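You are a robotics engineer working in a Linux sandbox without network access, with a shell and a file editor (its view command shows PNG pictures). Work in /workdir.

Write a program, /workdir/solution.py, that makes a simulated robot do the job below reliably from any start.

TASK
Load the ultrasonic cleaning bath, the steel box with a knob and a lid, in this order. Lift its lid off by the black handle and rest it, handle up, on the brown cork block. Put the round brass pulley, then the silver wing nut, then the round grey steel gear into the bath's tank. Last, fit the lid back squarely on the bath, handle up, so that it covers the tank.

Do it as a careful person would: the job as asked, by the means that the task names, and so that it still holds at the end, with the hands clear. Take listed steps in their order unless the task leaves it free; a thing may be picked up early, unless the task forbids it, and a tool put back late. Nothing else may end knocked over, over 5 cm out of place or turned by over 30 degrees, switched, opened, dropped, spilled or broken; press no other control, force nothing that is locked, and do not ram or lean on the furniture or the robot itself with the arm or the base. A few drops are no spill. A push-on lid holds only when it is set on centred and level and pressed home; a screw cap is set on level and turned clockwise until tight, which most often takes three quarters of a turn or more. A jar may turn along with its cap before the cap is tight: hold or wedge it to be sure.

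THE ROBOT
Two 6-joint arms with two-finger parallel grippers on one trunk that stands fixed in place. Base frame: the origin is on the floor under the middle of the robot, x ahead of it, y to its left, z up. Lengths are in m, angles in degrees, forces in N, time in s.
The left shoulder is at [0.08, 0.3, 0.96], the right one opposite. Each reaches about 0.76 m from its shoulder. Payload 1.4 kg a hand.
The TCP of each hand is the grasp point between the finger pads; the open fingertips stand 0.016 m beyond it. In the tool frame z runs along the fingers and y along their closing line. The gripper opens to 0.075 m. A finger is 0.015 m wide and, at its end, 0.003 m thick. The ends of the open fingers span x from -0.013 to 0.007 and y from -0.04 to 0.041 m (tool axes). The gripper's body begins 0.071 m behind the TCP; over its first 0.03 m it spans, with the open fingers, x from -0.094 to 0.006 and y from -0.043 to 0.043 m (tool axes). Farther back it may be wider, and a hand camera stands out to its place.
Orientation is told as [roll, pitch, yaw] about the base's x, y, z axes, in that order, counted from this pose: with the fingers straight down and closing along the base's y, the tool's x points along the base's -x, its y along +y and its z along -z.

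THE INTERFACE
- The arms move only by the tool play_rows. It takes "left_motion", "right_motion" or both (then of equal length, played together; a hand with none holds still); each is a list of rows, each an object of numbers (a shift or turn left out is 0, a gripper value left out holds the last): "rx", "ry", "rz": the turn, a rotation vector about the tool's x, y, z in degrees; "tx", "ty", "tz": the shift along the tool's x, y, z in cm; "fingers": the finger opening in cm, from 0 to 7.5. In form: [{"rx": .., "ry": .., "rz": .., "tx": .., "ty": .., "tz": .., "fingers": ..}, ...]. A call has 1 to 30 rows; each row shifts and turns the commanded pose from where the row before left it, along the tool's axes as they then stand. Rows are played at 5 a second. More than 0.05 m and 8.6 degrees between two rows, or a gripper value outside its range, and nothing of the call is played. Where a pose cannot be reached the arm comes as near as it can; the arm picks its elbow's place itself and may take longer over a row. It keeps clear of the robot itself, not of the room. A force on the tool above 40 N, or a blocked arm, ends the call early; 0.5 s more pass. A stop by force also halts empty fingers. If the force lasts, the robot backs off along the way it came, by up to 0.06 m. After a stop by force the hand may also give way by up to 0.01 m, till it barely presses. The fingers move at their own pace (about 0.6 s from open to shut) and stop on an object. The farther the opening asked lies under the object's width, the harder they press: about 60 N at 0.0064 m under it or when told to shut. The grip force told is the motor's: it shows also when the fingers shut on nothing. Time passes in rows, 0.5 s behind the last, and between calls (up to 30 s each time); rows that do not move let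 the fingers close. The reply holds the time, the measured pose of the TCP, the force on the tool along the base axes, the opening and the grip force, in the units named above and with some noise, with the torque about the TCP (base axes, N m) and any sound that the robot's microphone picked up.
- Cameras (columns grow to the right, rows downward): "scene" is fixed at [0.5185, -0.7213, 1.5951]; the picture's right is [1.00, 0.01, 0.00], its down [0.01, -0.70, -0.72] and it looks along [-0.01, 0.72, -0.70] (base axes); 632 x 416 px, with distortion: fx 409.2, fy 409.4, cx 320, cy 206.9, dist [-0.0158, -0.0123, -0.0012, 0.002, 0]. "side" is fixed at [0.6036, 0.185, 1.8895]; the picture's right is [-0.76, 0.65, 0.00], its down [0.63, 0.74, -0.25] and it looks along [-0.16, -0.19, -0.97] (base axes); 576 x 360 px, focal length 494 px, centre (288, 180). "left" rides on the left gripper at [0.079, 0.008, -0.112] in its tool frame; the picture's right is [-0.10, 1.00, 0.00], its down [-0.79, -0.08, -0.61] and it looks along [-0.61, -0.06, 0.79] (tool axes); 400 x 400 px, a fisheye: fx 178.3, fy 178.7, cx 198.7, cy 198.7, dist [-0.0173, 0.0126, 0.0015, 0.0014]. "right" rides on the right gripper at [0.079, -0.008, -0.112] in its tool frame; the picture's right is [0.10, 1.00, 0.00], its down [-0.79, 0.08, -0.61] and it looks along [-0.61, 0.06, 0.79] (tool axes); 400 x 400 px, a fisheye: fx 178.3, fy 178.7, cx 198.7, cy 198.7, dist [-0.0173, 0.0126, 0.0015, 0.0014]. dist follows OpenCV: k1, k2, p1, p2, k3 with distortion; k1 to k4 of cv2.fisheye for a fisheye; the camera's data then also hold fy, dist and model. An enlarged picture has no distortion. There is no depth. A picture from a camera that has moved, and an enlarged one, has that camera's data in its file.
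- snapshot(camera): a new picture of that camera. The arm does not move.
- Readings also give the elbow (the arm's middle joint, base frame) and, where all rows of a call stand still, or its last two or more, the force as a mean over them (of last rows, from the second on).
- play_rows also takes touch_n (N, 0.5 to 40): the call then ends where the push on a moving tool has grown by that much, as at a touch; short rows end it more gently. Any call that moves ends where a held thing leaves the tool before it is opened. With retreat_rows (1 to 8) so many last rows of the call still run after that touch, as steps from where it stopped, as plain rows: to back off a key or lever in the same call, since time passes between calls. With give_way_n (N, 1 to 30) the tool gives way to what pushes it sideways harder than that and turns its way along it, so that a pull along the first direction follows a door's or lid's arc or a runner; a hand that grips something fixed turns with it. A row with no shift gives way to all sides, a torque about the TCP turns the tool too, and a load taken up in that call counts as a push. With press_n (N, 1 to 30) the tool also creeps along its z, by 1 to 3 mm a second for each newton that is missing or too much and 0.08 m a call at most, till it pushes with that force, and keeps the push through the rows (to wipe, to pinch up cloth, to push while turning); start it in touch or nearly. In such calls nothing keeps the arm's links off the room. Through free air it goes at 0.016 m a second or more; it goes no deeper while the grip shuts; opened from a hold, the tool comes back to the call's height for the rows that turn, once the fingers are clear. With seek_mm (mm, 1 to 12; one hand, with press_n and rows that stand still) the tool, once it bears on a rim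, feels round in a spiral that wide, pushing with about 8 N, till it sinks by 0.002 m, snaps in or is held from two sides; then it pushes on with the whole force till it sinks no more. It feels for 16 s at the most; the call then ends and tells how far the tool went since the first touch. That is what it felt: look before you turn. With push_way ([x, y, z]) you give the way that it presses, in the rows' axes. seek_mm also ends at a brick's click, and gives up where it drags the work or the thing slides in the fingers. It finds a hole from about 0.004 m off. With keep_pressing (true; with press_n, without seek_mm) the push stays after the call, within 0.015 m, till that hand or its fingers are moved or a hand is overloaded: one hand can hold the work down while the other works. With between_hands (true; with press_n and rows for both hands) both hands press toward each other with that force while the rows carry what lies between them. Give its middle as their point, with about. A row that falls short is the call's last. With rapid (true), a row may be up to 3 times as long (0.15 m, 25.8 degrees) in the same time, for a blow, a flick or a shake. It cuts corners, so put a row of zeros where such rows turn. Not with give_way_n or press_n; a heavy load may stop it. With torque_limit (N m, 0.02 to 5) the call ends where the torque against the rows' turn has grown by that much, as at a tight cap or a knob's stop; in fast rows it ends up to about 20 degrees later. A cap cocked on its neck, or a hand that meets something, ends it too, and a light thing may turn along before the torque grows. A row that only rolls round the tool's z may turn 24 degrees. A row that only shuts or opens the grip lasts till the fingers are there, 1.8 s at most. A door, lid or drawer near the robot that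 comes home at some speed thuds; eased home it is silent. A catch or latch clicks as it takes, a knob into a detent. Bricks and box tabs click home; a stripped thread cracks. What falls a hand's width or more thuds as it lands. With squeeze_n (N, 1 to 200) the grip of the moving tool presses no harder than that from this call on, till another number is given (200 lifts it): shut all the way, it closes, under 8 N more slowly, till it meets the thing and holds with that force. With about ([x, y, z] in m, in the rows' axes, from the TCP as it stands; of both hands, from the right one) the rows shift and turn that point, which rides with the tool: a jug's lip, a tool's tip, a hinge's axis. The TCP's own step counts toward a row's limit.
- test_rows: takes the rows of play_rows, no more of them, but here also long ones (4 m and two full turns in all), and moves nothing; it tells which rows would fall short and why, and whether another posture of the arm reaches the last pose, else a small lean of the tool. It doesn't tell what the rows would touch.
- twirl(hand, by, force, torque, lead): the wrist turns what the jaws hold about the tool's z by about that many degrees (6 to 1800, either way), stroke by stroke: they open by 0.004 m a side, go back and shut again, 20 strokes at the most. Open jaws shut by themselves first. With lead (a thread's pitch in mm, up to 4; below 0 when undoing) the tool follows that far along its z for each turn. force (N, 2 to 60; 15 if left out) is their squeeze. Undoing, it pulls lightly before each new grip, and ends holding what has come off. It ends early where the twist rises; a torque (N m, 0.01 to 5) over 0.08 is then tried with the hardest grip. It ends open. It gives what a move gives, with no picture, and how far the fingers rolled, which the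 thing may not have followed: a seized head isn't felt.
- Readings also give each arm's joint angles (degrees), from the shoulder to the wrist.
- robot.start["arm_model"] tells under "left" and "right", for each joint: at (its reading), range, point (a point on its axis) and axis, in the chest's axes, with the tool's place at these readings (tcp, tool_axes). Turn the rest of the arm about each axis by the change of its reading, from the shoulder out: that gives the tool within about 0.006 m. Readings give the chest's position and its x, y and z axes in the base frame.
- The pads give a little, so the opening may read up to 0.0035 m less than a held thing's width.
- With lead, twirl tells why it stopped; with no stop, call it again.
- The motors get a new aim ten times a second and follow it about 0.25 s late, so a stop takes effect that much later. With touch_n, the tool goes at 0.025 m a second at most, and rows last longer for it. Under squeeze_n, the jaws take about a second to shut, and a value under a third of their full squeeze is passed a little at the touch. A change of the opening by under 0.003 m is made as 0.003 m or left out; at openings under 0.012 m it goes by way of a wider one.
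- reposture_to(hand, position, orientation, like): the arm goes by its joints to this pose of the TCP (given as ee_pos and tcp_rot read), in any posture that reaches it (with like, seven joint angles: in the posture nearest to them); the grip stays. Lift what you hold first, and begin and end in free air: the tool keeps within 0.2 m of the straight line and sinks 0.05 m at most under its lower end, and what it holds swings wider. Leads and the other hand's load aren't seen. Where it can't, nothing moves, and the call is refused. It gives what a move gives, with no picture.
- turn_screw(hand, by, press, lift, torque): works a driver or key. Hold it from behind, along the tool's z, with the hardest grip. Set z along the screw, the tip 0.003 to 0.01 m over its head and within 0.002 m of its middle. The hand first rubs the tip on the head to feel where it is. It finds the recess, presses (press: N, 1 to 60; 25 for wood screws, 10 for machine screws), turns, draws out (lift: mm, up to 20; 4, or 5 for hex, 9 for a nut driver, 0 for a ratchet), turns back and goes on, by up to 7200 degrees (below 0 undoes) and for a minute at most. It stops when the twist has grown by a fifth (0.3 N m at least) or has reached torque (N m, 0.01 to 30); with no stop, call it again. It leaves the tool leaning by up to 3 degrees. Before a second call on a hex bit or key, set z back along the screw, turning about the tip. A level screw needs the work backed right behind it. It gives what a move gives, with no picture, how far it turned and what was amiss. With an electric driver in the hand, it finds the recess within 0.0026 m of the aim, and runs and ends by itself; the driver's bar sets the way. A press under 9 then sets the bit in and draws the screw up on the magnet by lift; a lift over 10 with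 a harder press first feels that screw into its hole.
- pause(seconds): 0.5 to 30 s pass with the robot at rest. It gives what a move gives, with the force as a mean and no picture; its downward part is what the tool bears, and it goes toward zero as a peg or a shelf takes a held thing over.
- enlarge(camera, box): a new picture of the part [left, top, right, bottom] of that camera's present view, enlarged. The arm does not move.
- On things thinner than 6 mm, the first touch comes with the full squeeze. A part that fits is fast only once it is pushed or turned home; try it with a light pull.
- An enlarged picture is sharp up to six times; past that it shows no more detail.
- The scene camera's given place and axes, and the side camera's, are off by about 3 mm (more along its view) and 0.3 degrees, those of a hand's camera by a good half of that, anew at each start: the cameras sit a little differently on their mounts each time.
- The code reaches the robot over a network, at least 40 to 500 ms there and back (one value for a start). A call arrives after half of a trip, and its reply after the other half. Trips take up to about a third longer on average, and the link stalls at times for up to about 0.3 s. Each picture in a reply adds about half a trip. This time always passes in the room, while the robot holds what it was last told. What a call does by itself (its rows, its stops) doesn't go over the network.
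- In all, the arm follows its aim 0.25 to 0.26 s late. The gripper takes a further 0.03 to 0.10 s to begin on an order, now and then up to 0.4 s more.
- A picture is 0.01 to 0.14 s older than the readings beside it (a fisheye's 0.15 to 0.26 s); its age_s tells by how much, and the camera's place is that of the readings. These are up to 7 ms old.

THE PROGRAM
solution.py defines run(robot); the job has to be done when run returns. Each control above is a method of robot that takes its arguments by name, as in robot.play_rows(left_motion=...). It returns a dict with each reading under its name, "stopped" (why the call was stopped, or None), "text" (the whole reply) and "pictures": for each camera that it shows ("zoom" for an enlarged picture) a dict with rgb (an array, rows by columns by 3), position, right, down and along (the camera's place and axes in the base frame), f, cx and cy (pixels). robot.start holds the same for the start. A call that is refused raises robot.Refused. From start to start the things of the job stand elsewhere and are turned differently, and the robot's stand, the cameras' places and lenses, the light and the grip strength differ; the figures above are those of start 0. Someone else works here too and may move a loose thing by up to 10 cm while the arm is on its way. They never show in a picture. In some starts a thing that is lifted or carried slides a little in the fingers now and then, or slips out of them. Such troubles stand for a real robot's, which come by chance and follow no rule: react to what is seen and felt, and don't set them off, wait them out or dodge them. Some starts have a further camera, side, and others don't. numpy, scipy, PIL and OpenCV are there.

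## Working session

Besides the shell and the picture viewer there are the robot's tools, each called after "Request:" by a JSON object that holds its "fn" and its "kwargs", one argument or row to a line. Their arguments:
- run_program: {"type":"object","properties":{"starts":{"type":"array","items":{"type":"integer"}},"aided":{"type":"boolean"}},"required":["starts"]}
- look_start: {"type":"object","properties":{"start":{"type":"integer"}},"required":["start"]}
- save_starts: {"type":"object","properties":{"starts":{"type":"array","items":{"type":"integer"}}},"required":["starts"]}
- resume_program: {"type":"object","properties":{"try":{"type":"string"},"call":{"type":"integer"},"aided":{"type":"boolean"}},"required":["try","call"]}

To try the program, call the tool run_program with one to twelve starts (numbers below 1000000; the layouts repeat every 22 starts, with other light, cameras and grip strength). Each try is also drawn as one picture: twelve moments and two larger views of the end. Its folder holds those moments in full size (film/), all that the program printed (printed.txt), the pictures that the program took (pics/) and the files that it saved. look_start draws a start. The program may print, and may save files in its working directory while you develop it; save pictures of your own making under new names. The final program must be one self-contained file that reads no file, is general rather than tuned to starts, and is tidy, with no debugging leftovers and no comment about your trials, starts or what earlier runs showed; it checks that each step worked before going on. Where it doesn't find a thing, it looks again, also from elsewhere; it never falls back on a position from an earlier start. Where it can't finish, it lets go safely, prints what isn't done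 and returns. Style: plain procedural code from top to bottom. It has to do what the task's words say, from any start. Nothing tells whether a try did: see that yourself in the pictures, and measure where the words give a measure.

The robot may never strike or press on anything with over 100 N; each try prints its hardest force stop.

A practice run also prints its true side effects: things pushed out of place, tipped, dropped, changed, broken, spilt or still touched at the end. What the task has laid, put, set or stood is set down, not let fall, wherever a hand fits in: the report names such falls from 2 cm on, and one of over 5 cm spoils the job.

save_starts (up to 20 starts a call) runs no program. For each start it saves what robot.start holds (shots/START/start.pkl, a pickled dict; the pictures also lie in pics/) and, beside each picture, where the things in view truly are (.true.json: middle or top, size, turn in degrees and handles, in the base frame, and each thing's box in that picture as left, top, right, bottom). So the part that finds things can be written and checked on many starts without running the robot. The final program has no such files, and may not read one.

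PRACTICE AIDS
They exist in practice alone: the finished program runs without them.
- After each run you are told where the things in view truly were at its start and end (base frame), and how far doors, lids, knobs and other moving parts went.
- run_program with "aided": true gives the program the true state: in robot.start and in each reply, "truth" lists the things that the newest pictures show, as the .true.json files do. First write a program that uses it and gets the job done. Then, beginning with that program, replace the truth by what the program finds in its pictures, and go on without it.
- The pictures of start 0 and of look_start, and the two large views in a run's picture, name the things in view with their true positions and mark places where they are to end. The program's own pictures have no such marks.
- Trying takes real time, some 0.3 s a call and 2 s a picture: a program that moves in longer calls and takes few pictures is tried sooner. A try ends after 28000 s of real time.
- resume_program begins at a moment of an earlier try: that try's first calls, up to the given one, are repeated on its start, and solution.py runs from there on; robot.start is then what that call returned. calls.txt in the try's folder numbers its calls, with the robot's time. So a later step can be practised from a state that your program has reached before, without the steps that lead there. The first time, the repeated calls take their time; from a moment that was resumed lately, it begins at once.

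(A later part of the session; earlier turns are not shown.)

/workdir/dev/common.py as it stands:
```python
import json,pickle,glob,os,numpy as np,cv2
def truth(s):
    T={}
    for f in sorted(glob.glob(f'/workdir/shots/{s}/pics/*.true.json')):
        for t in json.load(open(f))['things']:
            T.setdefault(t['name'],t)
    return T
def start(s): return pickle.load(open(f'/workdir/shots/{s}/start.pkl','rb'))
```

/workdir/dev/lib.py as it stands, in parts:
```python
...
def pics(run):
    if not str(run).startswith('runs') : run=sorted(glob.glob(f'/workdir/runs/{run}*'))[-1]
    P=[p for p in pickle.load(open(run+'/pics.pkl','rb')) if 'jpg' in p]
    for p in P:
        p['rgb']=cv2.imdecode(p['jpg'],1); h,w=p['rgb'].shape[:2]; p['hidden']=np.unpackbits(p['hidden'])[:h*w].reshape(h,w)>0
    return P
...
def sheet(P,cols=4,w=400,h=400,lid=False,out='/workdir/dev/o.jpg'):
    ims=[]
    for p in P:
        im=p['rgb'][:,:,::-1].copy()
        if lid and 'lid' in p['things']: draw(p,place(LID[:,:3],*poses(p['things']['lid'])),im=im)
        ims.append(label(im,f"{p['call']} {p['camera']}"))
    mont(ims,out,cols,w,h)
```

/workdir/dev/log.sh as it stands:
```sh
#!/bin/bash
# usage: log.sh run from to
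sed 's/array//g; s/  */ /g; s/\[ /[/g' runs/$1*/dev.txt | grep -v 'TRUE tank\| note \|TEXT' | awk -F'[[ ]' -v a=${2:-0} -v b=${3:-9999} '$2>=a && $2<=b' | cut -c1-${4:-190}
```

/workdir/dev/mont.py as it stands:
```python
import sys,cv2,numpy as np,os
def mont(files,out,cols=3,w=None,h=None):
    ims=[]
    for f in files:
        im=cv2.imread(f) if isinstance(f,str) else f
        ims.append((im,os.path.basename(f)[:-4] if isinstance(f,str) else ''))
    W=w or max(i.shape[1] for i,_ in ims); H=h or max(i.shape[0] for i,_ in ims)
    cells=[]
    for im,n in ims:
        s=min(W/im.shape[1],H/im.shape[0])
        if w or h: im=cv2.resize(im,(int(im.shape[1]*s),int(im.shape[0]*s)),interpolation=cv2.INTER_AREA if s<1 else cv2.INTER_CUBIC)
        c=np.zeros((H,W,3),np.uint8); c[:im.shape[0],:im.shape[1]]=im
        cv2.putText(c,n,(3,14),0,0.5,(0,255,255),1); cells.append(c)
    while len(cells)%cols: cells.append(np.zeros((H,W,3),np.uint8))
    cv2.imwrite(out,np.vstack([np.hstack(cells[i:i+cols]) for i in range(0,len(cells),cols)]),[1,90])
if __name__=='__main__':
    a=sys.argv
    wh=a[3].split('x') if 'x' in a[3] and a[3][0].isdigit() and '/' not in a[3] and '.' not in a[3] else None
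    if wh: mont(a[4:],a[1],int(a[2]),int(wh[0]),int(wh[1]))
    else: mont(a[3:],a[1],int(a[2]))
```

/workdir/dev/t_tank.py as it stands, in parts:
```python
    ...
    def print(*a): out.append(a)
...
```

```bash
cd /workdir; cat src/g_plan.py src/h_find.py
```

```text
# ---------------------------------------------------------------- planning

def leaning(yaw, sideways, forwards):
    """Tool axes that close across the direction yaw, leaning sideways and forwards of straight down."""
    return turn(Z, yaw) @ turn(X, sideways) @ turn(Y, -forwards) @ DOWN


def plan_view(arm, points, distance):
    """Joints from which the hand camera looks steeply down at the points, past the bath's walls; None if there are none."""
    balls, boxes, here = hand_balls(opening(arm)), obstacles(BENCH + 0.025), true_joints(arm)

    def score(q, _):
        within, rays = sight(arm, q, points)
        away = np.linalg.norm(rays.mean(1), axis=-1)
        blocked = gaps(points[:, None] - np.linspace(0.1, 1, 12)[:, None] * rays[:, :, None], tank_walls()).min(-1) < 0
        return (-rays[..., 2].mean(1) / away - 3 * np.abs(away - distance) + (5 * np.minimum(within - 0.15, 0) - blocked).mean(1)
                - 0.03 * np.abs(q - here).max(-1) + 30 * np.minimum(clearance(arm, q, balls, boxes) - 0.035, 0))

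    q = optimise(score, LOWEST, HIGHEST, 6000)[0]
    return q if clearance(arm, q[None], balls, boxes)[0] > 0.02 and sight(arm, q, points)[0].mean() > 0.1 else None


def stand_off(R):
    """Two shifts that back a hand off the handle: first within the fingers' plane, then also upward."""
    way = Z - R[..., 1] * R[..., 2, 1:2] - R[..., 2]
    way = 0.022 * way / np.linalg.norm(way, axis=-1, keepdims=True)
    return way, way + 0.033 * Z


def carry_poses(source, target):
    """The lid's way, for many targets: up, across well above the bath, and down."""
    top = BATH_TOP + 0.035
    corners = np.stack([np.broadcast_to(source, target.shape)] * 2 + [target] * 2, -2)
    corners[..., 1:3, 2], corners[..., 1:3, 4:] = top, 0
    return np.concatenate([corners[..., :1, :], between(corners, 6)], -2)


def plan_lid(arm, source, support, spare):
    """A grip on the handle, and a pose for the lid on the support, that the arm can go between.

    spare is how far the lid may lie along and across the support from its middle; with none, it also lies square.
    """
    hand, boxes = hand_balls(LID_OPENING), obstacles(BENCH + 0.01, ('lid',))
    lid = rectangle(0.131, 0.084, 0, 0.015)
    plate = [((0, 0, -0.05), 0, (0.131, 0.084, 0.05))]

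    def unpack(x):
        sideways, forwards, back, along, across, yaw = x.T
        grip_R = leaning(np.pi * np.round(back), sideways, forwards)
        lower_corner = np.where(forwards[:, None] > 0, [0.004, 0, 0.016], [-0.012, 0, 0.016])
        grip_p = HANDLE_HEIGHT * Z - np.einsum('nij,nj->ni', grip_R, lower_corner) + 0.012 * leaning(np.pi * np.round(back), sideways, 0) @ Z
        yaw = source[3] + yaw
        yaw = yaw if any(spare) else support[3] + np.pi * np.round((yaw - support[3]) / np.pi)
        middle = support[:3] + np.c_[along * spare[0], across * spare[1], 0 * along] @ turn(Z, support[3]).T
        return grip_p, grip_R, np.c_[middle, yaw, 0 * yaw, 0 * yaw]

    def score(x, _):
        grip_p, grip_R, target = unpack(x)
        p, R = poses(carry_poses(source, target)[:, ::3])
        hand_p, hand_R = p + np.einsum('nkij,nj->nki', R, grip_p), R @ grip_R[:, None]
        ends_p, ends_R = hand_p[:, [0, -1]], hand_R[:, [0, -1]]
        q = inverse(arm, np.hstack([hand_p, ends_p + stand_off(ends_R)[1]]), np.hstack([hand_R, ends_R]))
        on_lid = (gaps(place(hand[:, :3], grip_p, grip_R), plate) - hand[:, 3]).min(-1)
        room = np.minimum(clearance(arm, q, hand, boxes).min(-1), np.minimum(q - LOWEST, HIGHEST - q).min((1, 2)) * 0.15)
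        beside = gaps(place(lid, p[:, -1], R[:, -1]), boxes).min(-1) if any(spare) else 1
        edge = np.minimum(0.055 - np.abs(x[:, 3]) * spare[0], 0.031 - np.abs(x[:, 4]) * spare[1])
        least = np.minimum(np.minimum(room, 3 * on_lid + 0.01), np.minimum(beside, edge))
        off_middle = np.linalg.norm(x[:, 3:5] * spare, axis=1)
        return (np.minimum(least, 0.015) + 0.1 * (np.minimum(room, 0.025) + 3 * on_lid - off_middle)
                - 0.0005 * np.abs(target[:, 3] - source[3]) - 0.003 * np.abs(x[:, 0]))

    best, rating = optimise(score, [-1.1, -0.6, -0.49, -1, -1, -2.2], [1.1, 0.85, 1.49, 1, 1, 2.2], 5000, 300, 12)
    grip_p, grip_R, target = unpack(best[None])
    print('  lid plan', arm['name'], round(rating * 1000, 1), np.degrees(best[[0, 1, 5]]), best[3:5] * spare * 1000)  # DEV
    return ((grip_p[0], grip_R[0]), target[0]) if rating > 0 else None


def pick_opening(part):
    return min(max(part['size'] * [0.5, 1]) + 0.017, 0.06)


def plan_pick(arm, name, part):
    """The tool's pose with the open fingertips on the bench either side of a part; None if the arm can't get there."""
    pose, round_part = part['pose'], part['size'][0] < 1.25 * part['size'][1]
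    hand = hand_balls(pick_opening(part))
    tips, body = hand[hand[:, 2] > -0.025], hand[hand[:, 2] <= -0.025]
    low, high = obstacles(BENCH - 0.1, (name,)), obstacles(BENCH, (name,))

    def unpack(x):
        R = leaning(pose[3] + x[:, 0], x[:, 1], x[:, 2])
        p = pose[:3] - np.einsum('nij,nj->ni', R, np.c_[-0.004 + 0.008 * x[:, 2], 0 * x[:, 2], 0 * x[:, 2] + 0.016])
        p[:, 2] += BENCH - place(tips[:, :3], p, R)[..., 2].min(-1)
        return p, R

    def score(x, _):
        p, R = unpack(x)
        q = inverse(arm, p[:, None] + np.outer([-0.01, 0.045], Z), R[:, None])
        least = np.minimum(clearance(arm, q[:, 0], tips, low) + 0.006, clearance(arm, q, body, high).min(-1) + 0.005)
        askew = 0 if round_part else np.abs(np.sin(x[:, 0]))
        bend = np.minimum(q[:, 1, 2], 1.0)
        return (np.minimum(least, 0.02) - 0.05 * np.maximum(askew - 0.55, 0) - 0.008 * askew - 0.03 * np.abs(x[:, 1]) + 0.004 * bend
                - 0.004 * np.abs(x[:, 2] - 0.15) - 0.002)

    lean = 0.12 if round_part else 0.3
    best, rating = optimise(score, [-np.pi, -lean, -0.5], [np.pi, lean, 0.85], 4000, 300)
    p, R = unpack(best[None])
    print('  pick plan', arm['name'], round(rating * 1000, 1), np.degrees(best))  # DEV
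    return (p[0], R[0]) if rating > 0 else None


def tank_walls():
    bath = world['bath']
    return ([box_on(bath, (0.014, 0.088), BENCH, BATH_TOP, (0.121 * end, 0, 0)) for end in (1, -1)]
            + [box_on(bath, (0.135, 0.014), BENCH, BATH_TOP, (0, 0.074 * side, 0)) for side in (1, -1)]
            + [box_on(bath, (0.135, 0.088), BENCH, TANK_FLOOR - 0.007)])


def plan_tank(arm, held, width):
    """Joint waypoints that lower a part, held at this point of the tool, from over the bath to the tank's floor, and their rating.

    Where the hand doesn't fit so far in, the way ends a little higher. The waypoints are None if there is no way.
    """
    bath = world['bath']
    balls = np.vstack([hand_balls(width + 0.008), np.c_[circle(0.011, 0, 8) + held, np.full(9, 0.008)]])
    boxes = (tank_walls() + obstacles(BENCH + 0.025)[2:5]
             + [box_on(np.r_[spot, 0], (0.01, 0.01), BENCH, TANK_FLOOR + 0.008) for spot in world['loaded']])
    whole_bath = [box_on(bath, (0.135, 0.088), BENCH, BATH_TOP)]
    taken = [((spot - bath[:3]) @ turn(Z, bath[3]))[:2] for spot in world['loaded']]

    def way(x, heights):
        """x: yaw, two leans, place and height over the floor at the bottom; then how these six differ at the top."""
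        pose = x[:, None, :6] + np.array(heights)[:, None] ** [2, 2, 2, 2, 2, 1] * x[:, None, 6:]
        R = leaning(bath[3] + pose[..., 0], pose[..., 1], pose[..., 2])
        middle = pose[..., 3:] @ turn(Z, bath[3]).T + np.r_[bath[:2], TANK_FLOOR + PART_HEIGHT / 2]
        return inverse(arm, middle - R @ held, R)

    def whole_way(x, count):
        q = way(x, [1, 0.74, 0.5, 0.3, 0.13, 0])
        return np.hstack([q[:, :1], between(q, count)])

    def score(x, q):
        room = clearance(arm, q, balls, boxes)
        crowded = sum(np.maximum(0.045 - np.linalg.norm(x[:, 3:5] - spot, axis=1), 0) for spot in taken)
        return (np.minimum(room.min(-1), 0.012) + 2 * np.minimum(room.min(-1) - 0.007, 0) + 0.1 * np.minimum(room, 0.025).mean(-1)
                - 0.06 * crowded - 0.1 * x[:, 5] - 0.4 * np.maximum(x[:, 5] - 0.016, 0))

    def score_way(x, _):
        q = whole_way(x, 2)
        return score(x, q) + 2 * np.minimum(clearance(arm, q[:, 0], balls, whole_bath) - 0.018, 0)

    spread = np.array([np.pi / 4, 0.8, 0.3, 0.085, 0.04, 0.016])
    bottoms = [optimise(lambda x, _: score(x, way(np.c_[x, 0 * x], [0])), middle - spread, middle + spread, 3000, 300, 18)
               for middle in itertools.product(np.arange(4) * np.pi / 2, [0], [-0.4, 0.2, 0.8], [0], [0], [0.018])]
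    spread, plans = np.array([0.06, 0.06, 0.06, 0.005, 0.005, 0.003, 0.4, 0.6, 0.6, 0.08, 0.08, 0.035]), []
    for bottom, _ in sorted(bottoms, key=lambda found: -found[1])[:4]:
        middle = np.r_[bottom, np.zeros(5), 0.16]
        plans.append(optimise(score_way, middle - spread, middle + spread, 1000, 150, 24))
    best, rating = max(plans, key=lambda plan: plan[1])
    q = whole_way(best[None], 3)[0]
    room = clearance(arm, q, balls, boxes)
    print('  tank plan', arm['name'], np.array([p[1] for p in plans]) * 1000, np.degrees(best[:3]), best[3:6] * 1000, (room[::3] * 1000).round(), room.min().round(4) * 1000, best[11].round(3))  # DEV
    return q if room.min() > 0.001 and clearance(arm, q[:1], balls, whole_bath)[0] > 0.008 else None, rating


# ---------------------------------------------------------------- finding things

def look_at(arm, middle, radius, distance):
    """Bring the hand camera over the space round a point; False if it can't get there."""
    q = plan_view(arm, circle(radius, 0, 5)[1:] + middle, distance)
    return q is not None and travel(arm, q)


def hide_bath(picture):
    """The picture with the pixels masked whose rays meet the bath."""
    p, R = poses(world['bath'])
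    rays = viewing_rays(picture, np.indices(picture['hidden'].shape[::-1]).T) @ (picture['axes'].T @ R)
    corners = np.array([(-0.137, -0.09, BENCH + 0.005 - p[2]), (0.137, 0.09, 0)])
    meets = (corners - (picture['position'] - p) @ R) / (rays[:, :, None] + 1e-12)
    return dict(picture, hidden=picture['hidden'] | (meets.max(2).min(-1) > np.maximum(meets.min(2).max(-1), 0)))


def find_closed_bath():
    """The lid's pose on the bath. The fixed camera that shows it best is the reference from then on."""
    for cameras in (world['fixed'], world['fixed'] + list(world['arms'])):
        fits = {camera: fit_outline([snapshot(camera)], LID, [0.52, 0, BATH_TOP + LID_THICKNESS, 0, 0, 0], [0.28, 0.42, 0, 1.7, 0, 0], first=50000)
                for camera in cameras}
        world['reference'] = max(world['fixed'], key=lambda camera: fits[camera][1])
        lid, score = max(fits.values(), key=lambda fit: fit[1])
        print('closed', {c: round(f[1], 2) for c, f in fits.items()})  # DEV
        if score > 0.25:
            return lid
        for arm in world['arms'].values():
            p, R = hand_pose(arm)
            follow(arm, [inverse(arm, np.r_[p[:2], 1.03], R), LOOKOUT])
    return None


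def refit(outline, pose, reach=0.02):
    """A flat thing's pose near a guess, from an enlarged picture of the reference camera, and how clearly it shows."""
    picture = enlarge(world['reference'], around(pose, 0.16 + reach))
    return fit_outline([picture], outline, pose, [reach, reach, 0, 4 * reach, 0, 0], first=int(200000 * reach))


def find_open_bath(guess):
    """Note the pose of the bath's rim, seen with the arms out of the way. False if it isn't seen."""
    for arm in world['arms'].values():
        park(arm)
    for reach in (0.03, 0.13):
        rim, score = refit(RIM, guess, reach)
        print('rim', (rim - guess)[:4] * [1000, 1000, 1000, 57.3], round(score, 2))  # DEV
        if score > 0.3:
            world['bath'] = rim
            return True
    return False


def find_block(arm):
    """The pose of the block's top: roughly from the fixed cameras, else by looking round the bath; then from right above."""
    bath = world['bath']
    beside = np.r_[bath[:2] + [-0.04, 0.28], BLOCK_TOP, 0, 0, 0]
    guesses = [fit_outline([hide_bath(picture)], BLOCK, beside, [0.15, 0.2, 0, 1.7, 0, 0], WARM, first=15000)
               for picture in fixed_pictures(around(beside, 0.28))]
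    print('  block guesses', [(g[:2] * 1000, round(s, 2)) for g, s in guesses])  # DEV
    spots = [guess[:3] for guess, score in sorted(guesses, key=lambda fit: -fit[1]) if score > 0.27]
    for spot in spots[:1] + [np.r_[bath[:2] + shift, BLOCK_TOP] for shift in ((-0.05, 0.25), (0, 0.38), (0.08, 0.25), (-0.15, 0.1), (-0.05, -0.26))]:
        for _ in range(2):
            if not look_at(arm, spot, 0.07, 0.25):
                break
            picture = hide_bath(snapshot(arm['name']))
            block, score = fit_outline([picture], BLOCK, np.r_[spot, 0, 0, 0], [0.15, 0.15, 0, 1.7, 0, 0], WARM, first=15000)
            warmth = sample(shade(picture, X - Z, 1), project(picture, place(rectangle(0.04, 0.018, 0, 0.01), *poses(block))))
            print('  block', block[:4] * [1000, 1000, 1000, 57.3], round(score, 2), np.sort(warmth)[[2, 12, -3]].astype(float).round(2).tolist())  # DEV
            if score < 0.25 or np.mean(warmth > 0.25) < 0.7:
                break
            if score > 0.35 and np.linalg.norm(block[:3] - spot) < 0.06:
                return block
            spot = block[:3]
    return None


def find_lid(arm):
    """The lid's pose as the arm's own camera sees it: near its last place, or wherever a fixed camera finds it."""
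    levels = np.array([BENCH, BLOCK_TOP, BATH_TOP]) + LID_THICKNESS
    for attempt in range(3):
        lid = world['lid']
        if attempt:
            park(arm)
            fits = [fit_outline([snapshot(camera)], LID, np.r_[lid[:2], 0.88, 0, 0, 0], [0.25, 0.35, 0.1, 1.7, 0.3, 0.3], first=100000)
                    for camera in world['fixed']]
            lid = max(fits, key=lambda fit: fit[1])[0]
        if not look_at(arm, lid[:3], 0.09, 0.27):
            continue
        picture = snapshot(arm['name'])
        flat, flat_score = max((fit_outline([picture], LID, np.r_[lid[:2], z, lid[3], 0, 0], [0.12, 0.12, 0, 1.6, 0, 0], first=20000) for z in levels),
                               key=lambda fit: fit[1])
        free, free_score = fit_outline([picture], LID, flat, [0.04, 0.04, 0.05, 0.2, 0.45, 0.45], first=30000)
        print('  lid', flat[:4] * [1000, 1000, 1000, 57.3], round(flat_score, 2), (free - flat) * [1000, 1000, 1000, 57.3, 57.3, 57.3], round(free_score, 2))  # DEV
        if max(flat_score, free_score) > 0.28:
            world['lid'] = free if np.abs(free[4:]).max() > 0.05 and free_score > flat_score + 0.03 else flat
            return world['lid']
    return None


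def ground(pose, half_x, half_y):
    """A level grid of points round a pose, a millimetre apart."""
    x, y = np.meshgrid(np.arange(-half_x, half_x, 0.001), np.arange(-half_y, half_y, 0.001))
    return np.stack([x, y, 0 * x], -1) @ turn(Z, pose[3]).T + pose[:3]


def patches(picture, middle, reach):
    """The small things that stand out from the green mat round a point, as seen from above."""
    grid = ground(np.r_[middle, 0], reach, reach)
    pixels = project(picture, grid)
    blur = max(0.5, 0.0004 * picture['f'] / np.linalg.norm(picture['position'] - middle))
    stark, warm, green = (sample(shade(picture, tint, size), pixels) for tint, size in ((NOT_GREEN, blur), (X - Z, blur), (Y - X, 3 * blur)))
    if np.isfinite(green).sum() < 500:
        return []
    mat = cv2.morphologyEx(np.uint8(green > np.clip(np.nanpercentile(green, 90) / 2, 0.08, 0.16)), cv2.MORPH_OPEN, np.ones((9, 9)))
    if not mat.any():
        return []
    bench = cv2.fillConvexPoly(np.zeros_like(mat), cv2.convexHull(cv2.findNonZero(mat)), 1)
    mask = bench * (stark > np.median(stark[mat > 0]) + 0.65)
    mask = cv2.morphologyEx(mask, cv2.MORPH_CLOSE, cv2.getStructuringElement(cv2.MORPH_ELLIPSE, (5, 5)))
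    found = []
    for contour in cv2.findContours(mask, cv2.RETR_EXTERNAL, cv2.CHAIN_APPROX_NONE)[0]:
        inside = cv2.drawContours(np.zeros_like(mask), [contour], 0, 1, -1) > 0
        if 40 < inside.sum() < 2200:
            rows, columns = np.nonzero(inside)
            axes = np.linalg.eigh(np.cov(columns, rows))[1][:, ::-1]
            found.append({'pose': np.r_[grid[rows, columns].mean(0), np.arctan2(axes[1, 0], axes[0, 0]), 0, 0],
                          'size': (np.ptp(np.c_[columns, rows] @ axes, axis=0) + 1) / 1000, 'area': inside.sum(), 'warm': np.nanmedian(warm[inside]),
                          'fill': cv2.contourArea(cv2.convexHull(contour)) / max(np.prod(cv2.minAreaRect(contour)[1]), 1)})
    return found


def unlikeness(name, patch):
    """How much a patch differs from the part, which may have tipped over once it was handled: under 1 for a good likeness."""
    return min(np.linalg.norm([*np.log(1000 * patch['size'] / [length, width]) / [0.35, 0.45], np.log(patch['area'] / area) / 0.9,
                               (patch['warm'] - warm) / 0.25, max(patch['fill'] - fill, 0) / 0.06])
               for length, width, area, warm, fill in PARTS[name][:1 + (name in world['handled'])])


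def likeliest(name, found, limit):
    """The patches that might be the part and look no more like another, best first."""
    found = [patch for patch in found if unlikeness(name, patch) <= min(limit, *(unlikeness(other, patch) for other in world['waiting']))]
    return sorted(found, key=lambda patch: unlikeness(name, patch))


def bench_spots():
    """Middles of the stretches of bench along the bath's front, nearest to its right first."""
    return [np.r_[world['bath'][:2] + shift, BENCH + 0.008] for shift in ((-0.02, -0.26), (-0.12, -0.1), (0, -0.45), (-0.12, 0.15), (-0.02, 0.35))]


def note_parts(found, limit):
    """Note where these patches show the parts that are still to be loaded."""
    for name in world['waiting']:
        for patch in likeliest(name, found, limit)[:1]:
            world['parts'][name] = patch
        print('  note', name, [(p['pose'][:2] * 1000, round(unlikeness(name, p), 1)) for p in likeliest(name, found, 2.2)[:3]])  # DEV


def find_part(arm, name):
    """Note the part as seen from right above, and return the camera's place. None if it isn't seen anywhere."""
    for spot in ([world['parts'][name]['pose'][:3]] if name in world['parts'] else []) + bench_spots():
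        if not look_at(arm, spot, 0.04, 0.2):
            continue
        overview = patches(hide_bath(snapshot(arm['name'])), spot, 0.2)
        note_parts(overview, 1.0)
        for patch in likeliest(name, overview, 2.2)[:3]:
            middle = patch['pose'][:3]
            within, rays = sight(arm, true_joints(arm), middle)
            if (within[0] < 0.1 or rays[0, 2] > -0.93 * np.linalg.norm(rays)) and not look_at(arm, middle, 0.04, 0.2):
                continue
            picture = enlarge(arm['name'], around(patch['pose'], 0.04, 0.01))
            found = [] if picture is None else patches(hide_bath(picture), middle, 0.05)
            print('  close', name, [(p['pose'][:4] * [1000, 1000, 1000, 57.3], (p['size'] * 1000).round(), p['area'], round(p['warm'], 2), round(p['fill'], 2), round(unlikeness(name, p), 1)) for p in likeliest(name, found, 9)[:1]])  # DEV
            for part in likeliest(name, found, 1.3)[:1]:
                world['parts'][name] = part
                return picture['position']
    world['parts'].pop(name, None)
    return None


def find_shared_spot(arm, name, part):
    """The part as it would lie on bare mat where both arms can handle it; None if no such place is seen."""
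    arms, bath = list(world['arms'].values()), world['bath']
    spots = RNG.uniform([bath[0] - 0.13, -0.3, BENCH, -np.pi, 0, 0], [bath[0] + 0.05, 0.3, BENCH, np.pi, 0, 0], (600, 6))
    spots = spots[gaps(spots[:, :3], obstacles(BENCH - 0.1, (name,))) > 0.06]
    spots = spots[np.argsort(np.max([np.linalg.norm(spots[:, :3] - each['base'], axis=1) for each in arms], 0))]
    disc = np.vstack([circle(radius, 0) for radius in np.arange(0, 0.036, 0.005)])
    for middle in spots[:60:20]:
        if not look_at(arm, middle[:3], 0.05, 0.22):
            continue
        picture = hide_bath(snapshot(arm['name']))
        stark = sample(shade(picture, NOT_GREEN, 0.7), project(picture, spots[:, None, :3] + disc))
        near = np.linalg.norm((spots - middle)[:, :2], axis=1) < 0.12
        bare = near & (np.abs(stark - np.nanpercentile(stark[near], 35)).max(1) < 0.5)
        print('  shared', middle[:2], near.sum(), bare.sum())  # DEV
        for spot in spots[bare][:8]:
            moved = dict(part, pose=spot + [0, 0, 0.008, 0, 0, 0])
            if all(plan_pick(each, name, moved) for each in arms):
                return moved
    return None


def tank_floor():
    return ground(world['bath'] + [0, 0, TANK_FLOOR + 0.008 - BATH_TOP, 0, 0, 0], 0.107, 0.06)


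def look_into_tank(arm, view):
    """The tank's floor as the hand camera sees it from the joints view; None if the arm can't get there."""
    if view is None or not travel(arm, view):
        return None
    settle(arm, view)
    seen, score = fit_outline([snapshot(arm['name'])], RIM, world['bath'], [0.03, 0.03, 0, 0.1, 0, 0], first=8000)  # DEV
    print('  rim', (seen - world['bath'])[:4] * [1000, 1000, 1000, 57.3], round(score, 2))  # DEV
    picture = enlarge(arm['name'], tank_floor()[::17, ::19].reshape(-1, 3))
    return None if picture is None else sample(shade(picture, BRIGHT, 0.8), project(picture, tank_floor()))


def newcomer(before, after):
    """Where the tank's floor shows a thing that wasn't there before; None if it shows none."""
    if before is None or after is None:
        return None
    after, nearby = after - np.nanmedian(after - before), np.ones((5, 5))
    changed = np.maximum(after - cv2.dilate(before, nearby), cv2.erode(before, nearby) - after) > 0.08
    area = cv2.boxFilter(np.float32(changed), -1, (31, 31), normalize=False, borderType=cv2.BORDER_CONSTANT)
    print('  newcomer', area.max(), changed.sum())  # DEV
    _P.append(dict(floors=(before, after)))  # DEV
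    return tank_floor()[area > 0.9 * area.max()].mean(0) if area.max() > 130 else None


def cross_rays(pose, cameras, points):
    """The pose, shifted to where a ray from afar and a surer one from nearby meet, at about its own height."""
    weights, total = [np.outer(Z, Z) / 0.003 ** 2], Z * pose[2] / 0.003 ** 2
    for camera, point, spread in zip(cameras, points, (0.002, 0.0007)):
        ray = (point - camera) / np.linalg.norm(point - camera)
        weights.append((np.eye(3) - np.outer(ray, ray)) / spread ** 2)
        total = total + weights[-1] @ point
    return np.r_[np.linalg.solve(sum(weights), total), pose[3:]]
```

```bash
cd /workdir; dev/log.sh 016_start8 | tail -50; head -30 runs/016_start13/dev.txt | cut -c1-200; ls runs/016_start13; cat dev/lib.py
```

```text
[111 271] down 9 1.4 0.0327 [0.0, 1.5, -0.5]
[112 274] down 12 1.9 0.0327 [-1.0, 0.2, -0.4]
[113 276] down 15 1.3 0.0327 [-0.7, 1.0, 1.2]
[114 276] TRUE bottom [-7.3 -0.8 -0.7] yaw 9 tilt 35 z 0.865
[127 304] rim [-1.4 2.3 0. -0.3] 0.47
[128 304] newcomer 946.0 1638
[128 304] TRUE in [-0.9 -0.2 2. ] yaw 53 tilt 0 z 0.85
[128 304] wing nut
[128 304] pick plan left -73.0 [171.9 0. 48.7]
[128 304] pick plan right -216.9 [-177.7 17.2 48.7]
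[131 308] rim [-2.8 3.4 0. -0.1] 0.46
[132 308] pick plan left -73.0 [171.9 0. 48.7]
[132 308] pick plan right -216.9 [-177.7 17.2 48.7]
[139 328] close wing nut []
[142 333] close wing nut [(([277.1, 14. , 788. , 78.2]), ([39., 14.]), 204, 0.07, 0.62, 0.2)]
[142 333] pick plan right 20.6 [0.3 0. 28.3]
[146 343] near []
[146 343] TRUE near [-6.1 3. 2. ] yaw -1 tilt 0 z 0.79
[146 343] pick plan left 20.4 [-168.4 -0. 8.4]
[146 343] pick plan right 20.6 [-0. -0. 28.3]
[149 350] close wing nut [(([276.6, 19.1, 788. , 77.3]), ([39., 13.]), 192, 0.07, 0.65, 0.3)]
[149 350] pick plan right 20.4 [-0.1 -0. 30.8]
[155 362] near []
[155 362] TRUE near [-5.6 -2.1 2. ] yaw -0 tilt 0 z 0.79
[155 362] pick plan left 20.3 [-167.7 -0. 8.8]
[155 362] pick plan right 20.4 [-0. -0. 31.]
[158 370] close wing nut [(([278.2, 16. , 788. , 76.4]), ([38., 14.]), 193, 0.07, 0.61, 0.3)]
[158 370] pick plan right 20.5 [0. 0. 30.1]
[161 378] near []
[161 378] TRUE near [-7.2 1. 2. ] yaw 1 tilt 0 z 0.79
[161 378] pick plan left 20.0 [-165.8 -0. 8.7]
[161 378] pick plan right 20.5 [-0. -0. 30.2]
[164 386] close wing nut [(([276.6, 14.2, 788. , 76.6]), ([39., 13.]), 191, 0.07, 0.64, 0.3)]
[164 386] pick plan right 20.6 [0.1 0. 28.5]
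[167 394] near []
[167 394] TRUE near [-5.6 2.8 2. ] yaw 0 tilt 0 z 0.79
[167 394] pick plan left 20.2 [-166.9 -0. 8.5]
[167 394] pick plan right 20.6 [-0. -0. 28.7]
[170 402] close wing nut [(([276. , 14.2, 788. , 76.2]), ([39., 13.]), 188, 0.07, 0.6, 0.3)]
[170 402] pick plan right 20.6 [-0. 0. 28.4]
[174 413] near []
[174 413] TRUE near [-5. 2.8 2. ] yaw 1 tilt 0 z 0.79
[174 413] pick plan left 20.2 [-166.8 0. 8.5]
[174 413] pick plan right 20.6 [0. 0. 28.4]
[177 420] close wing nut [(([278.3, 16.8, 788. , 76.1]), ([39., 13.]), 189, 0.07, 0.6, 0.3)]
[177 420] pick plan right 20.4 [0. -0. 30.6]
[180 428] near []
[180 428] TRUE near [-7.3 0.2 2. ] yaw 1 tilt 0 z 0.79
[181 435] Not done: wing nut in the tank, steel gear in the tank, lid back on the bath
[181 435] cpu 38 drift [([0.1, 0.1, 0.1, -0.4, 0.2, 0.2]), ([-0.5, -0.4, -1.3, 1.3, 0.1, 0. ])]
no side
[1 0] closed {'scene': 0.39}
[4 10]     TRUE closed [ 4.1 -4.9  0. ] yaw 0 tilt 0 z 0.976
[21 52] calib left 681 0.33 [-9.9 11.1  4.8 -0.1] [ 0.1 -0.4  0.4 -2.4 -1.5  1.2]
[22 52]   block guesses [(array([564.3, 280.5]), 0.61)]
[24 58]   block [564.6 279.8 810.  -25.3] 0.49 [0.76, 0.79, 0.83]
[24 58]     TRUE block [ 4.4 -4.8  0. ] yaw 0 tilt 0 z 0.795
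[24 58]   lid plan left 8.7 [24.8 48.7 84.6] [-0. -1.]
[30 75]   near lid [ 1.2 -7.2  0.   0.1] 0.24 [1.2 0.7] 0.41
[36 86]   grip 0.0075 [1.2 0.8 1.4]
[38 90]   carry 0.0075 1.5
[39 90]     TRUE carry [ 2.1 -4.9 -4. ] yaw 1 tilt 0 z 1.004
[42 101]   carry 0.0075 0.6
[43 101]     TRUE carry [ 1.8 -5.  -1. ] yaw 2 tilt 2 z 1.007
[45 106]   carry 0.0075 2.1
[46 106]     TRUE carry [ 2.8 -4.  -2. ] yaw 2 tilt 1 z 0.836
[49 113]   touch True 0.02 [ 6.8  0.5 -2.9] [-2.5, 0.1, 4.8]
[56 129]   lid [571.  281.8 813.   -3.7] 0.5 [ 0.6 -0.1  2.9  0.4 -1.2  1. ] 0.52
[56 129]     TRUE found [ 4.  -5.8 -0. ] yaw 1 tilt 0 z 0.826
[58 136] rim [11.   2.3  0.   0.2] 0.55
[58 136]   tank plan left [ 7.9 -0.5 -0.2 -1.4] [18.9 10.5 56.4] [72.9 24.8 19.2] [46. 26. 12. 10. 10. 10.] 9.700000000000001 0.194
[58 136]   tank plan right [ 7.6 -1.9 -2.8 -4. ] [163.2 -11.7  56.7] [-74.7  24.6  19.9] [24. 18. 12. 10. 10. 10.] 9.799999999999999 0.195
[59 136]   note brass pulley [(array([ 857.9, -419.6]), 0.6), (array([ 695.6, -280.6]), 0.9)]
[59 136]   note wing nut [(array([ 474.1, -244.3]), 0.5)]
[59 136]   note steel gear [(array([ 532.8, -268.5]), 0.2)]
[59 136] brass pulley
[59 136]   pick plan left -1018.6 [-154.8   17.2   48.7]
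[59 136]   pick plan right -383.0 [-126.2   17.2   48.7]
[77 186] calib right 668 0.41 [-24.9  13.8   9.1   0.2] [ 0.2 -0.1 -0.5 -3.2  1.7  0.4]
[77 186]   tank plan right [  1.6  -7.9 -12.1 -10.2] [159.4 -12.   60.4] [-69.8  27.8  28. ] [52. 24. 13.  8.  8.  8.] 7.7 0.184
calls.txt
dev.txt
film
film.png
pics
pics.pkl
printed.txt
solution.py
import sys,pickle,time,glob,json; sys.path.insert(0,'/workdir/dev')
from common import *
from mont import mont
for f in sorted(glob.glob('/workdir/src/[a-w]_*.py')): exec(compile(open(f).read(),f,'exec'))
np.set_printoptions(linewidth=220,suppress=True,precision=1)
def prep(pic):
    return dict(pic,position=np.array(pic['position']),axes=np.array([pic['right'],pic['down'],pic['along']]).T,hidden=np.zeros(pic['rgb'].shape[:2],bool))
def draw(pic,pts,col=(0,0,255),im=None,k=1):
    if im is None: im=cv2.resize(pic['rgb'][:,:,::-1],None,fx=k,fy=k,interpolation=cv2.INTER_CUBIC)
    for u,v in (project(pic,pts)+0.5)*k-0.5: cv2.circle(im,(int(round(u)),int(round(v))),1,col,-1)
    return im
def pics(run):
    if not str(run).startswith('runs') : run=sorted(glob.glob(f'/workdir/runs/{run}*'))[-1]
    P=[p for p in pickle.load(open(run+'/pics.pkl','rb')) if 'jpg' in p]
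    for p in P:
        p['rgb']=cv2.imdecode(p['jpg'],1); h,w=p['rgb'].shape[:2]; p['hidden']=np.unpackbits(p['hidden'])[:h*w].reshape(h,w)>0
    return P
def label(im,t):
    im=np.ascontiguousarray(im); cv2.putText(im,str(t),(4,14),0,0.5,(0,255,255),1); return im
def sheet(P,cols=4,w=400,h=400,lid=False,out='/workdir/dev/o.jpg'):
    ims=[]
    for p in P:
        im=p['rgb'][:,:,::-1].copy()
        if lid and 'lid' in p['things']: draw(p,place(LID[:,:3],*poses(p['things']['lid'])),im=im)
        ims.append(label(im,f"{p['call']} {p['camera']}"))
    mont(ims,out,cols,w,h)
```

```bash
cd /workdir; grep -n 'note\|close \|wing nut$' runs/016_start13/dev.txt | sed 's/array//g; s/  */ /g' | cut -c1-170 | head -70; python3 - <<'E'
exec(open('/workdir/dev/lib.py').read())
P=pics('016_start13')
print([(i,p['call'],p['camera']) for i,p in enumerate(P)])
sheet([p for p in P if 84<=p['call']<=108 or 164<p['call']<=170][:16],4,380,380)
E
```

```text
23:[59 136] note brass pulley [(([ 857.9, -419.6]), 0.6), (([ 695.6, -280.6]), 0.9)]
24:[59 136] note wing nut [(([ 474.1, -244.3]), 0.5)]
25:[59 136] note steel gear [(([ 532.8, -268.5]), 0.2)]
34:[87 225] note brass pulley [(([ 691.6, -289. ]), 1.1)]
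35:[87 225] note wing nut []
36:[87 225] note steel gear []
37:[89 228] close brass pulley [(([ 692. , -285.5, 788. , 138.6]), ([48., 36.]), 1341, 0.76, 0.82, 1.5)]
38:[91 232] note brass pulley [(([ 694.3, -284.6]), 2.1)]
39:[91 232] note wing nut [(([ 470.7, -248.9]), 0.8)]
40:[91 232] note steel gear [(([ 531.4, -274.7]), 0.9)]
41:[93 237] close brass pulley [(([ 693.9, -283.6, 788. , 127.9]), ([46., 36.]), 1285, 0.74, 0.81, 1.4)]
42:[95 241] note brass pulley [(([ 530.4, -273.6]), 1.0)]
43:[95 241] note wing nut [(([ 470.9, -254.9]), 1.0)]
44:[95 241] note steel gear []
45:[97 245] close brass pulley []
46:[99 247] note brass pulley []
47:[99 247] note wing nut [(([ 531., -277.]), 1.6), (([ 744.7, -605.2]), 1.9)]
48:[99 247] note steel gear []
49:[101 255] note brass pulley []
50:[101 255] note wing nut []
51:[101 255] note steel gear []
52:[103 261] note brass pulley []
53:[103 261] note wing nut [(([769.3, 449.6]), 0.8)]
54:[103 261] note steel gear [(([736.6, 455.6]), 1.6)]
55:[106 274] note brass pulley [(([ 693.6, -279. ]), 0.9)]
56:[106 274] note wing nut [(([ 464.2, -241.6]), 1.1), (([ 488.1, -430.8]), 1.1), (([ 710.2, -426.6]), 1.3)]
57:[106 274] note steel gear [(([ 525.1, -267.3]), 0.3)]
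58:[108 277] close brass pulley [(([ 690.9, -279.4, 788. , 172.3]), ([42., 36.]), 1177, 0.59, 0.82, 0.7)]
82:[157 380] wing nut
88:[167 410] note wing nut [(([772. , 456.5]), 1.2), (([765. , 389.2]), 2.0)]
89:[167 410] note steel gear [(([741.4, 460.6]), 1.5)]
90:[169 413] close wing nut [(([773. , 457.2, 788. , 62.8]), ([47., 9.]), 368, 0.11, 0.97, 1.2)]
94:[171 416] note wing nut [(([771.6, 457.6]), 1.0), (([774.8, 401.4]), 1.5)]
95:[171 416] note steel gear [(([740.5, 464.5]), 1.5)]
96:[173 419] close wing nut [(([772.9, 453.2, 788. , 62.9]), ([46., 9.]), 333, 0.11, 0.94, 1.2)]
100:[175 422] note wing nut [(([626.1, 342.8]), 1.1), (([773.2, 453.9]), 1.3), (([768. , 389.2]), 1.8)]
101:[175 422] note steel gear [(([742.3, 458.4]), 1.5)]
102:[177 425] close wing nut []
103:[179 428] close wing nut [(([772.3, 456.7, 788. , 62.7]), ([47., 9.]), 341, 0.11, 0.92, 1.2)]
107:[181 431] note wing nut [(([695.7, 337.3]), 0.9), (([772.3, 453. ]), 1.2), (([766.8, 388.5]), 1.8)]
108:[181 431] note steel gear [(([742.1, 457.9]), 1.6)]
109:[183 434] close wing nut []
110:[185 437] close wing nut [(([772.1, 457.5, 788. , 63. ]), ([47., 9.]), 369, 0.1, 0.97, 1.2)]
114:[187 440] note wing nut [(([771.5, 456.9]), 1.1), (([638. , 344.5]), 2.0), (([770.1, 398.1]), 2.2)]
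115:[187 440] note steel gear [(([741.6, 462.1]), 1.7), (([830.1, 302.3]), 2.1)]
116:[189 443] close wing nut [(([772.6, 456.8, 788. , 63.3]), ([47., 10.]), 372, 0.12, 0.94, 1.1)]
120:[191 445] note wing nut [(([773.4, 453.9]), 1.3), (([765.4, 385.1]), 2.1)]
121:[191 445] note steel gear [(([742.5, 457.4]), 1.6)]
122:[193 448] close wing nut [(([772.7, 456.8, 788. , 62.8]), ([47., 8.]), 325, 0.11, 0.95, 1.2)]
[(0, 1, 'scene'), (1, 4, 'scene'), (2, 7, 'left'), (3, 9, 'left'), (4, 11, 'left'), (5, 13, 'left'), (6, 15, 'left'), (7, 17, 'left'), (8, 19, 'left'), (9, 21, 'left'), (10, 22, 'scene'), (11, 24, 'left'), (12, 30, 'left'), (13, 39, 'left'), (14, 43, 'left'), (15, 46, 'left'), (16, 56, 'left'), (17, 58, 'scene'), (18, 59, 'scene'), (19, 62, 'right'), (20, 64, 'right'), (21, 66, 'right'), (22, 69, 'right'), (23, 71, 'right'), (24, 73, 'right'), (25, 75, 'right'), (26, 77, 'right'), (27, 81, 'right'), (28, 82, 'right'), (29, 87, 'left'), (30, 89, 'left'), (31, 91, 'left'), (32, 93, 'left'), (33, 95, 'left'), (34, 97, 'left'), (35, 99, 'left'), (36, 101, 'left'), (37, 103, 'left'), (38, 106, 'right'), (39, 108, 'right'), (40, 112, 'right'), (41, 128, 'right'), (42, 137, 'scene'), (43, 138, 'right'), (44, 145, 'right'), (45, 156, 'right'), (46, 157, 'right'), (47, 164, 'left'), (48, 165, 'left'), (49, 167, 'left'), (50, 169, 'left'), (51, 171, 'left'), (52, 173, 'left'), (53, 175, 'left'), (54, 177, 'left'), (55, 179, 'left'), (56, 181, 'left'), (57, 183, 'left'), (58, 185, 'left'), (59, 187, 'left'), (60, 189, 'left'), (61, 191, 'left'), (62, 193, 'left')]
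```

View /workdir/dev/o.jpg

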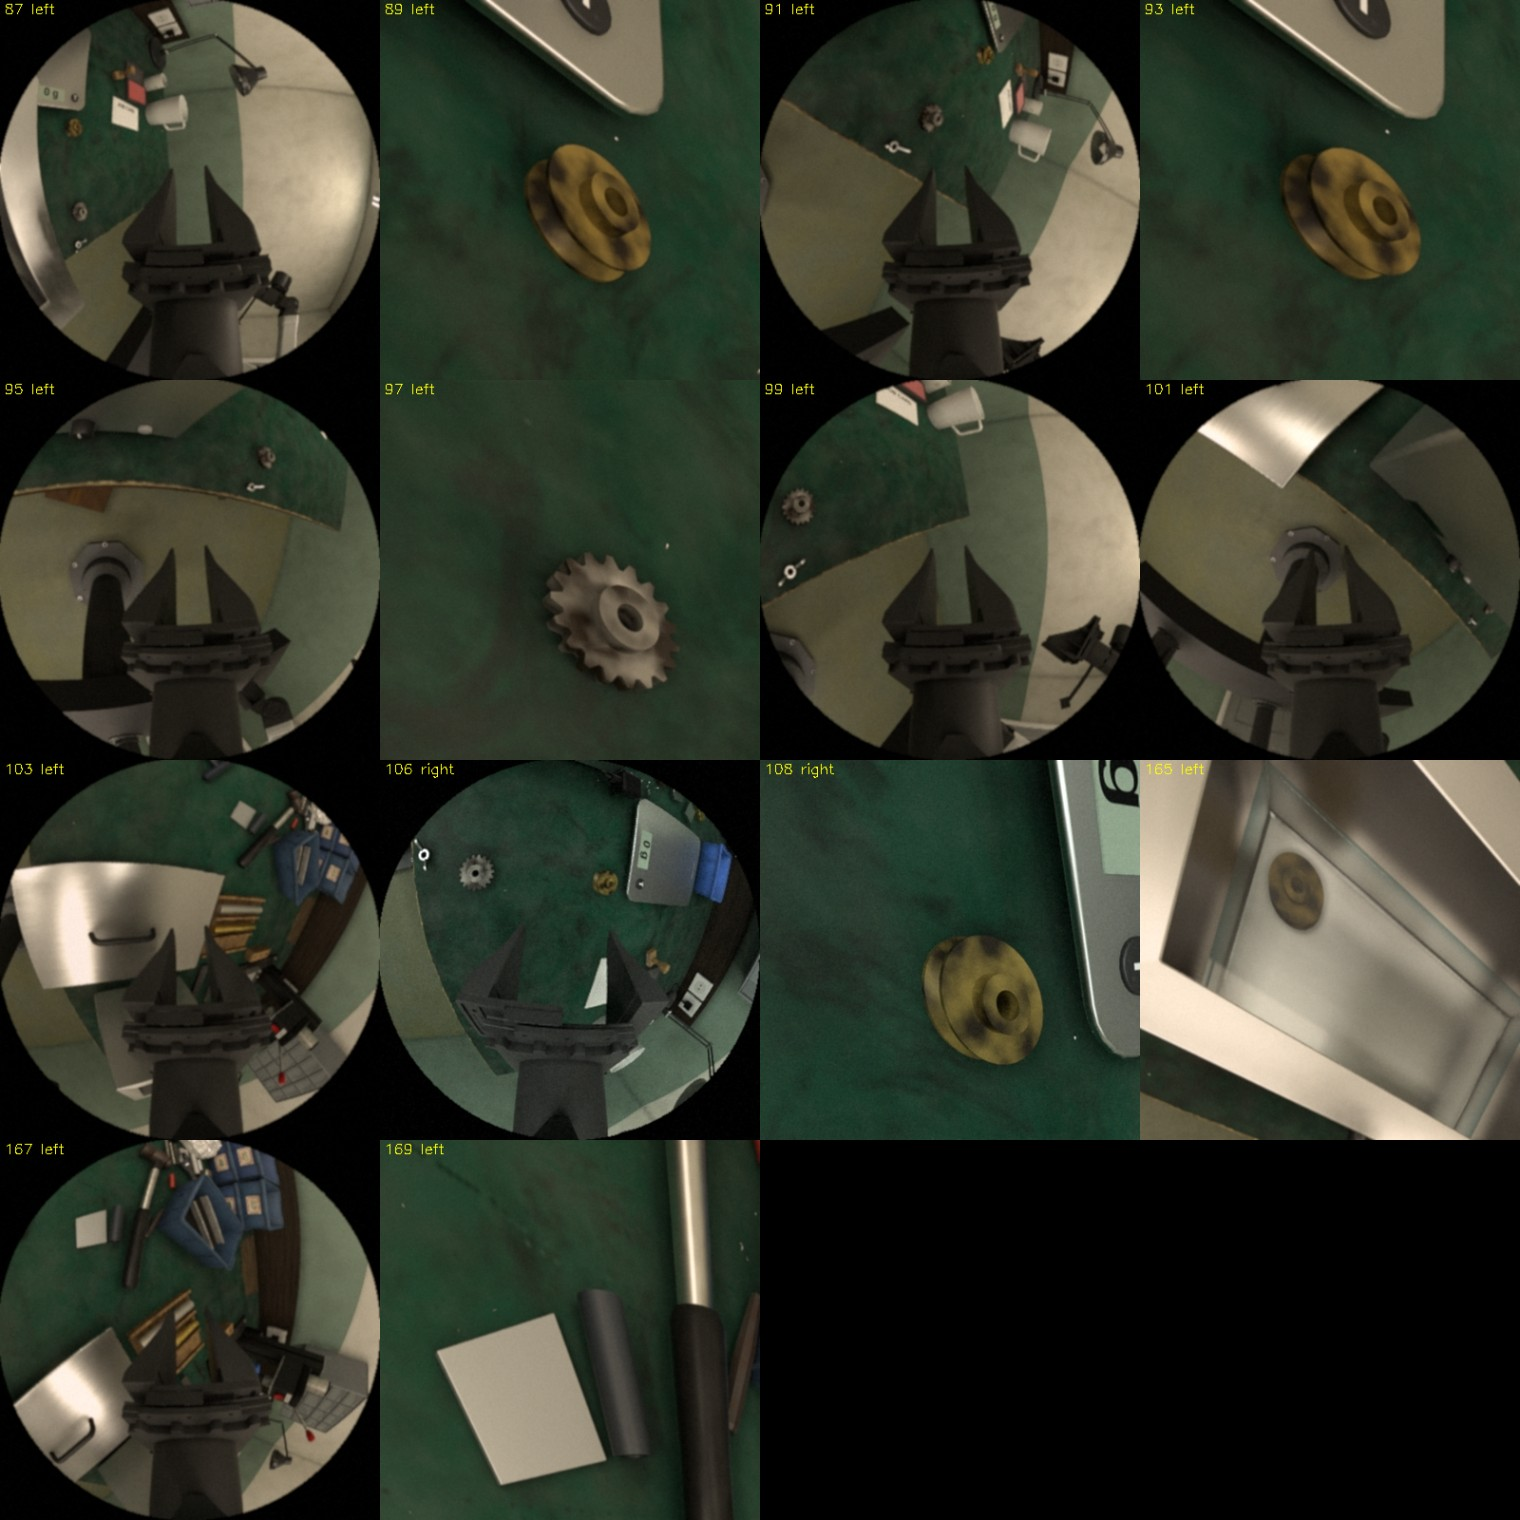

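```bash
cd /workdir; sed -n 1,45p src/a_kin.py; python3 - <<'E'
exec(open('/workdir/dev/lib.py').read())
P=pics('016_start8')
sheet([p for p in P if 133<p['call']<=155][:8],4,380,380)
E
```

```text
"""Load the ultrasonic bath: lid onto the cork block, three parts into the tank, lid back on."""
import itertools

import cv2
import numpy as np
from scipy.spatial.transform import Rotation

X, Y, Z = np.eye(3)
RNG = np.random.default_rng(0)

# The arms: link lengths, joint ranges, and how far friction holds each joint behind its aim.
SHOULDERS = {'left': np.array([0.06, 0.3, 0.96]), 'right': np.array([0.06, -0.3, 0.96])}
DOWN = np.diag([-1.0, 1.0, -1.0])
UPPER, FORE, WRIST, FORE_BEND = 0.264, 0.2523, 0.074, np.radians(13.75)
KNUCKLE = np.array([-0.044, 0.0, -0.1663])
LOWEST = np.radians([-100, -70, 36, -82, 8, -112])
HIGHEST = np.radians([100, 110, 168, 82, 172, 112])
FRICTION = np.radians([0.12, 0.45, 0.2, 0.15, 0.17, 0.18])
PARKED = np.radians([-55, -20, 110, 60, 90, 0])
LOOKOUT = np.radians([-10, -20, 90, 50, 90, -60])

# What an arm's readings miss: joint offsets, droop under the hand's weight, and the camera's mount.
ERROR_MEAN = np.r_[np.radians([0, 0, 0, 2.5, 0, 0]), np.radians([0, 2, 1.2, 1.5, 5.5, 0]), np.zeros(6)]
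ERROR_SPREAD = np.r_[np.radians([0.1, 1, 1, 3, 1.5, 2]), np.radians([0.01, 1, 1, 2, 3, 0.01]), [0.004] * 3, [0.002] * 3]

# The bench and the things on it.
BENCH, BLOCK_TOP, BATH_TOP, TANK_FLOOR, LID_THICKNESS, HANDLE_HEIGHT = 0.78, 0.81, 0.96, 0.84, 0.003, 0.023
LID_OPENING, PART_HEIGHT = 0.026, 0.02

# How the parts look from above, upright and tipped over: length, width, area (mm), warmth of colour, share of their box at most.
PARTS = {'brass pulley': [(35, 34, 930, 0.48, 0.83), (35, 23, 680, 0.48, 1)],
         'wing nut': [(37, 13, 230, 0.05, 1), (38, 19, 380, 0.05, 1)],
         'steel gear': [(38, 37, 1030, 0.08, 0.83), (38, 28, 780, 0.08, 1)]}

# What is known so far: the robot, its last readings, and the poses (x, y, z, yaw, roll, pitch) of things.
world = {}


# ---------------------------------------------------------------- geometry

def turn(axis, angle):
    cross, angle = np.cross(np.eye(3), axis), np.asarray(angle)[..., None, None]
    return np.eye(3) + np.sin(angle) * cross + (1 - np.cos(angle)) * (cross @ cross)
```

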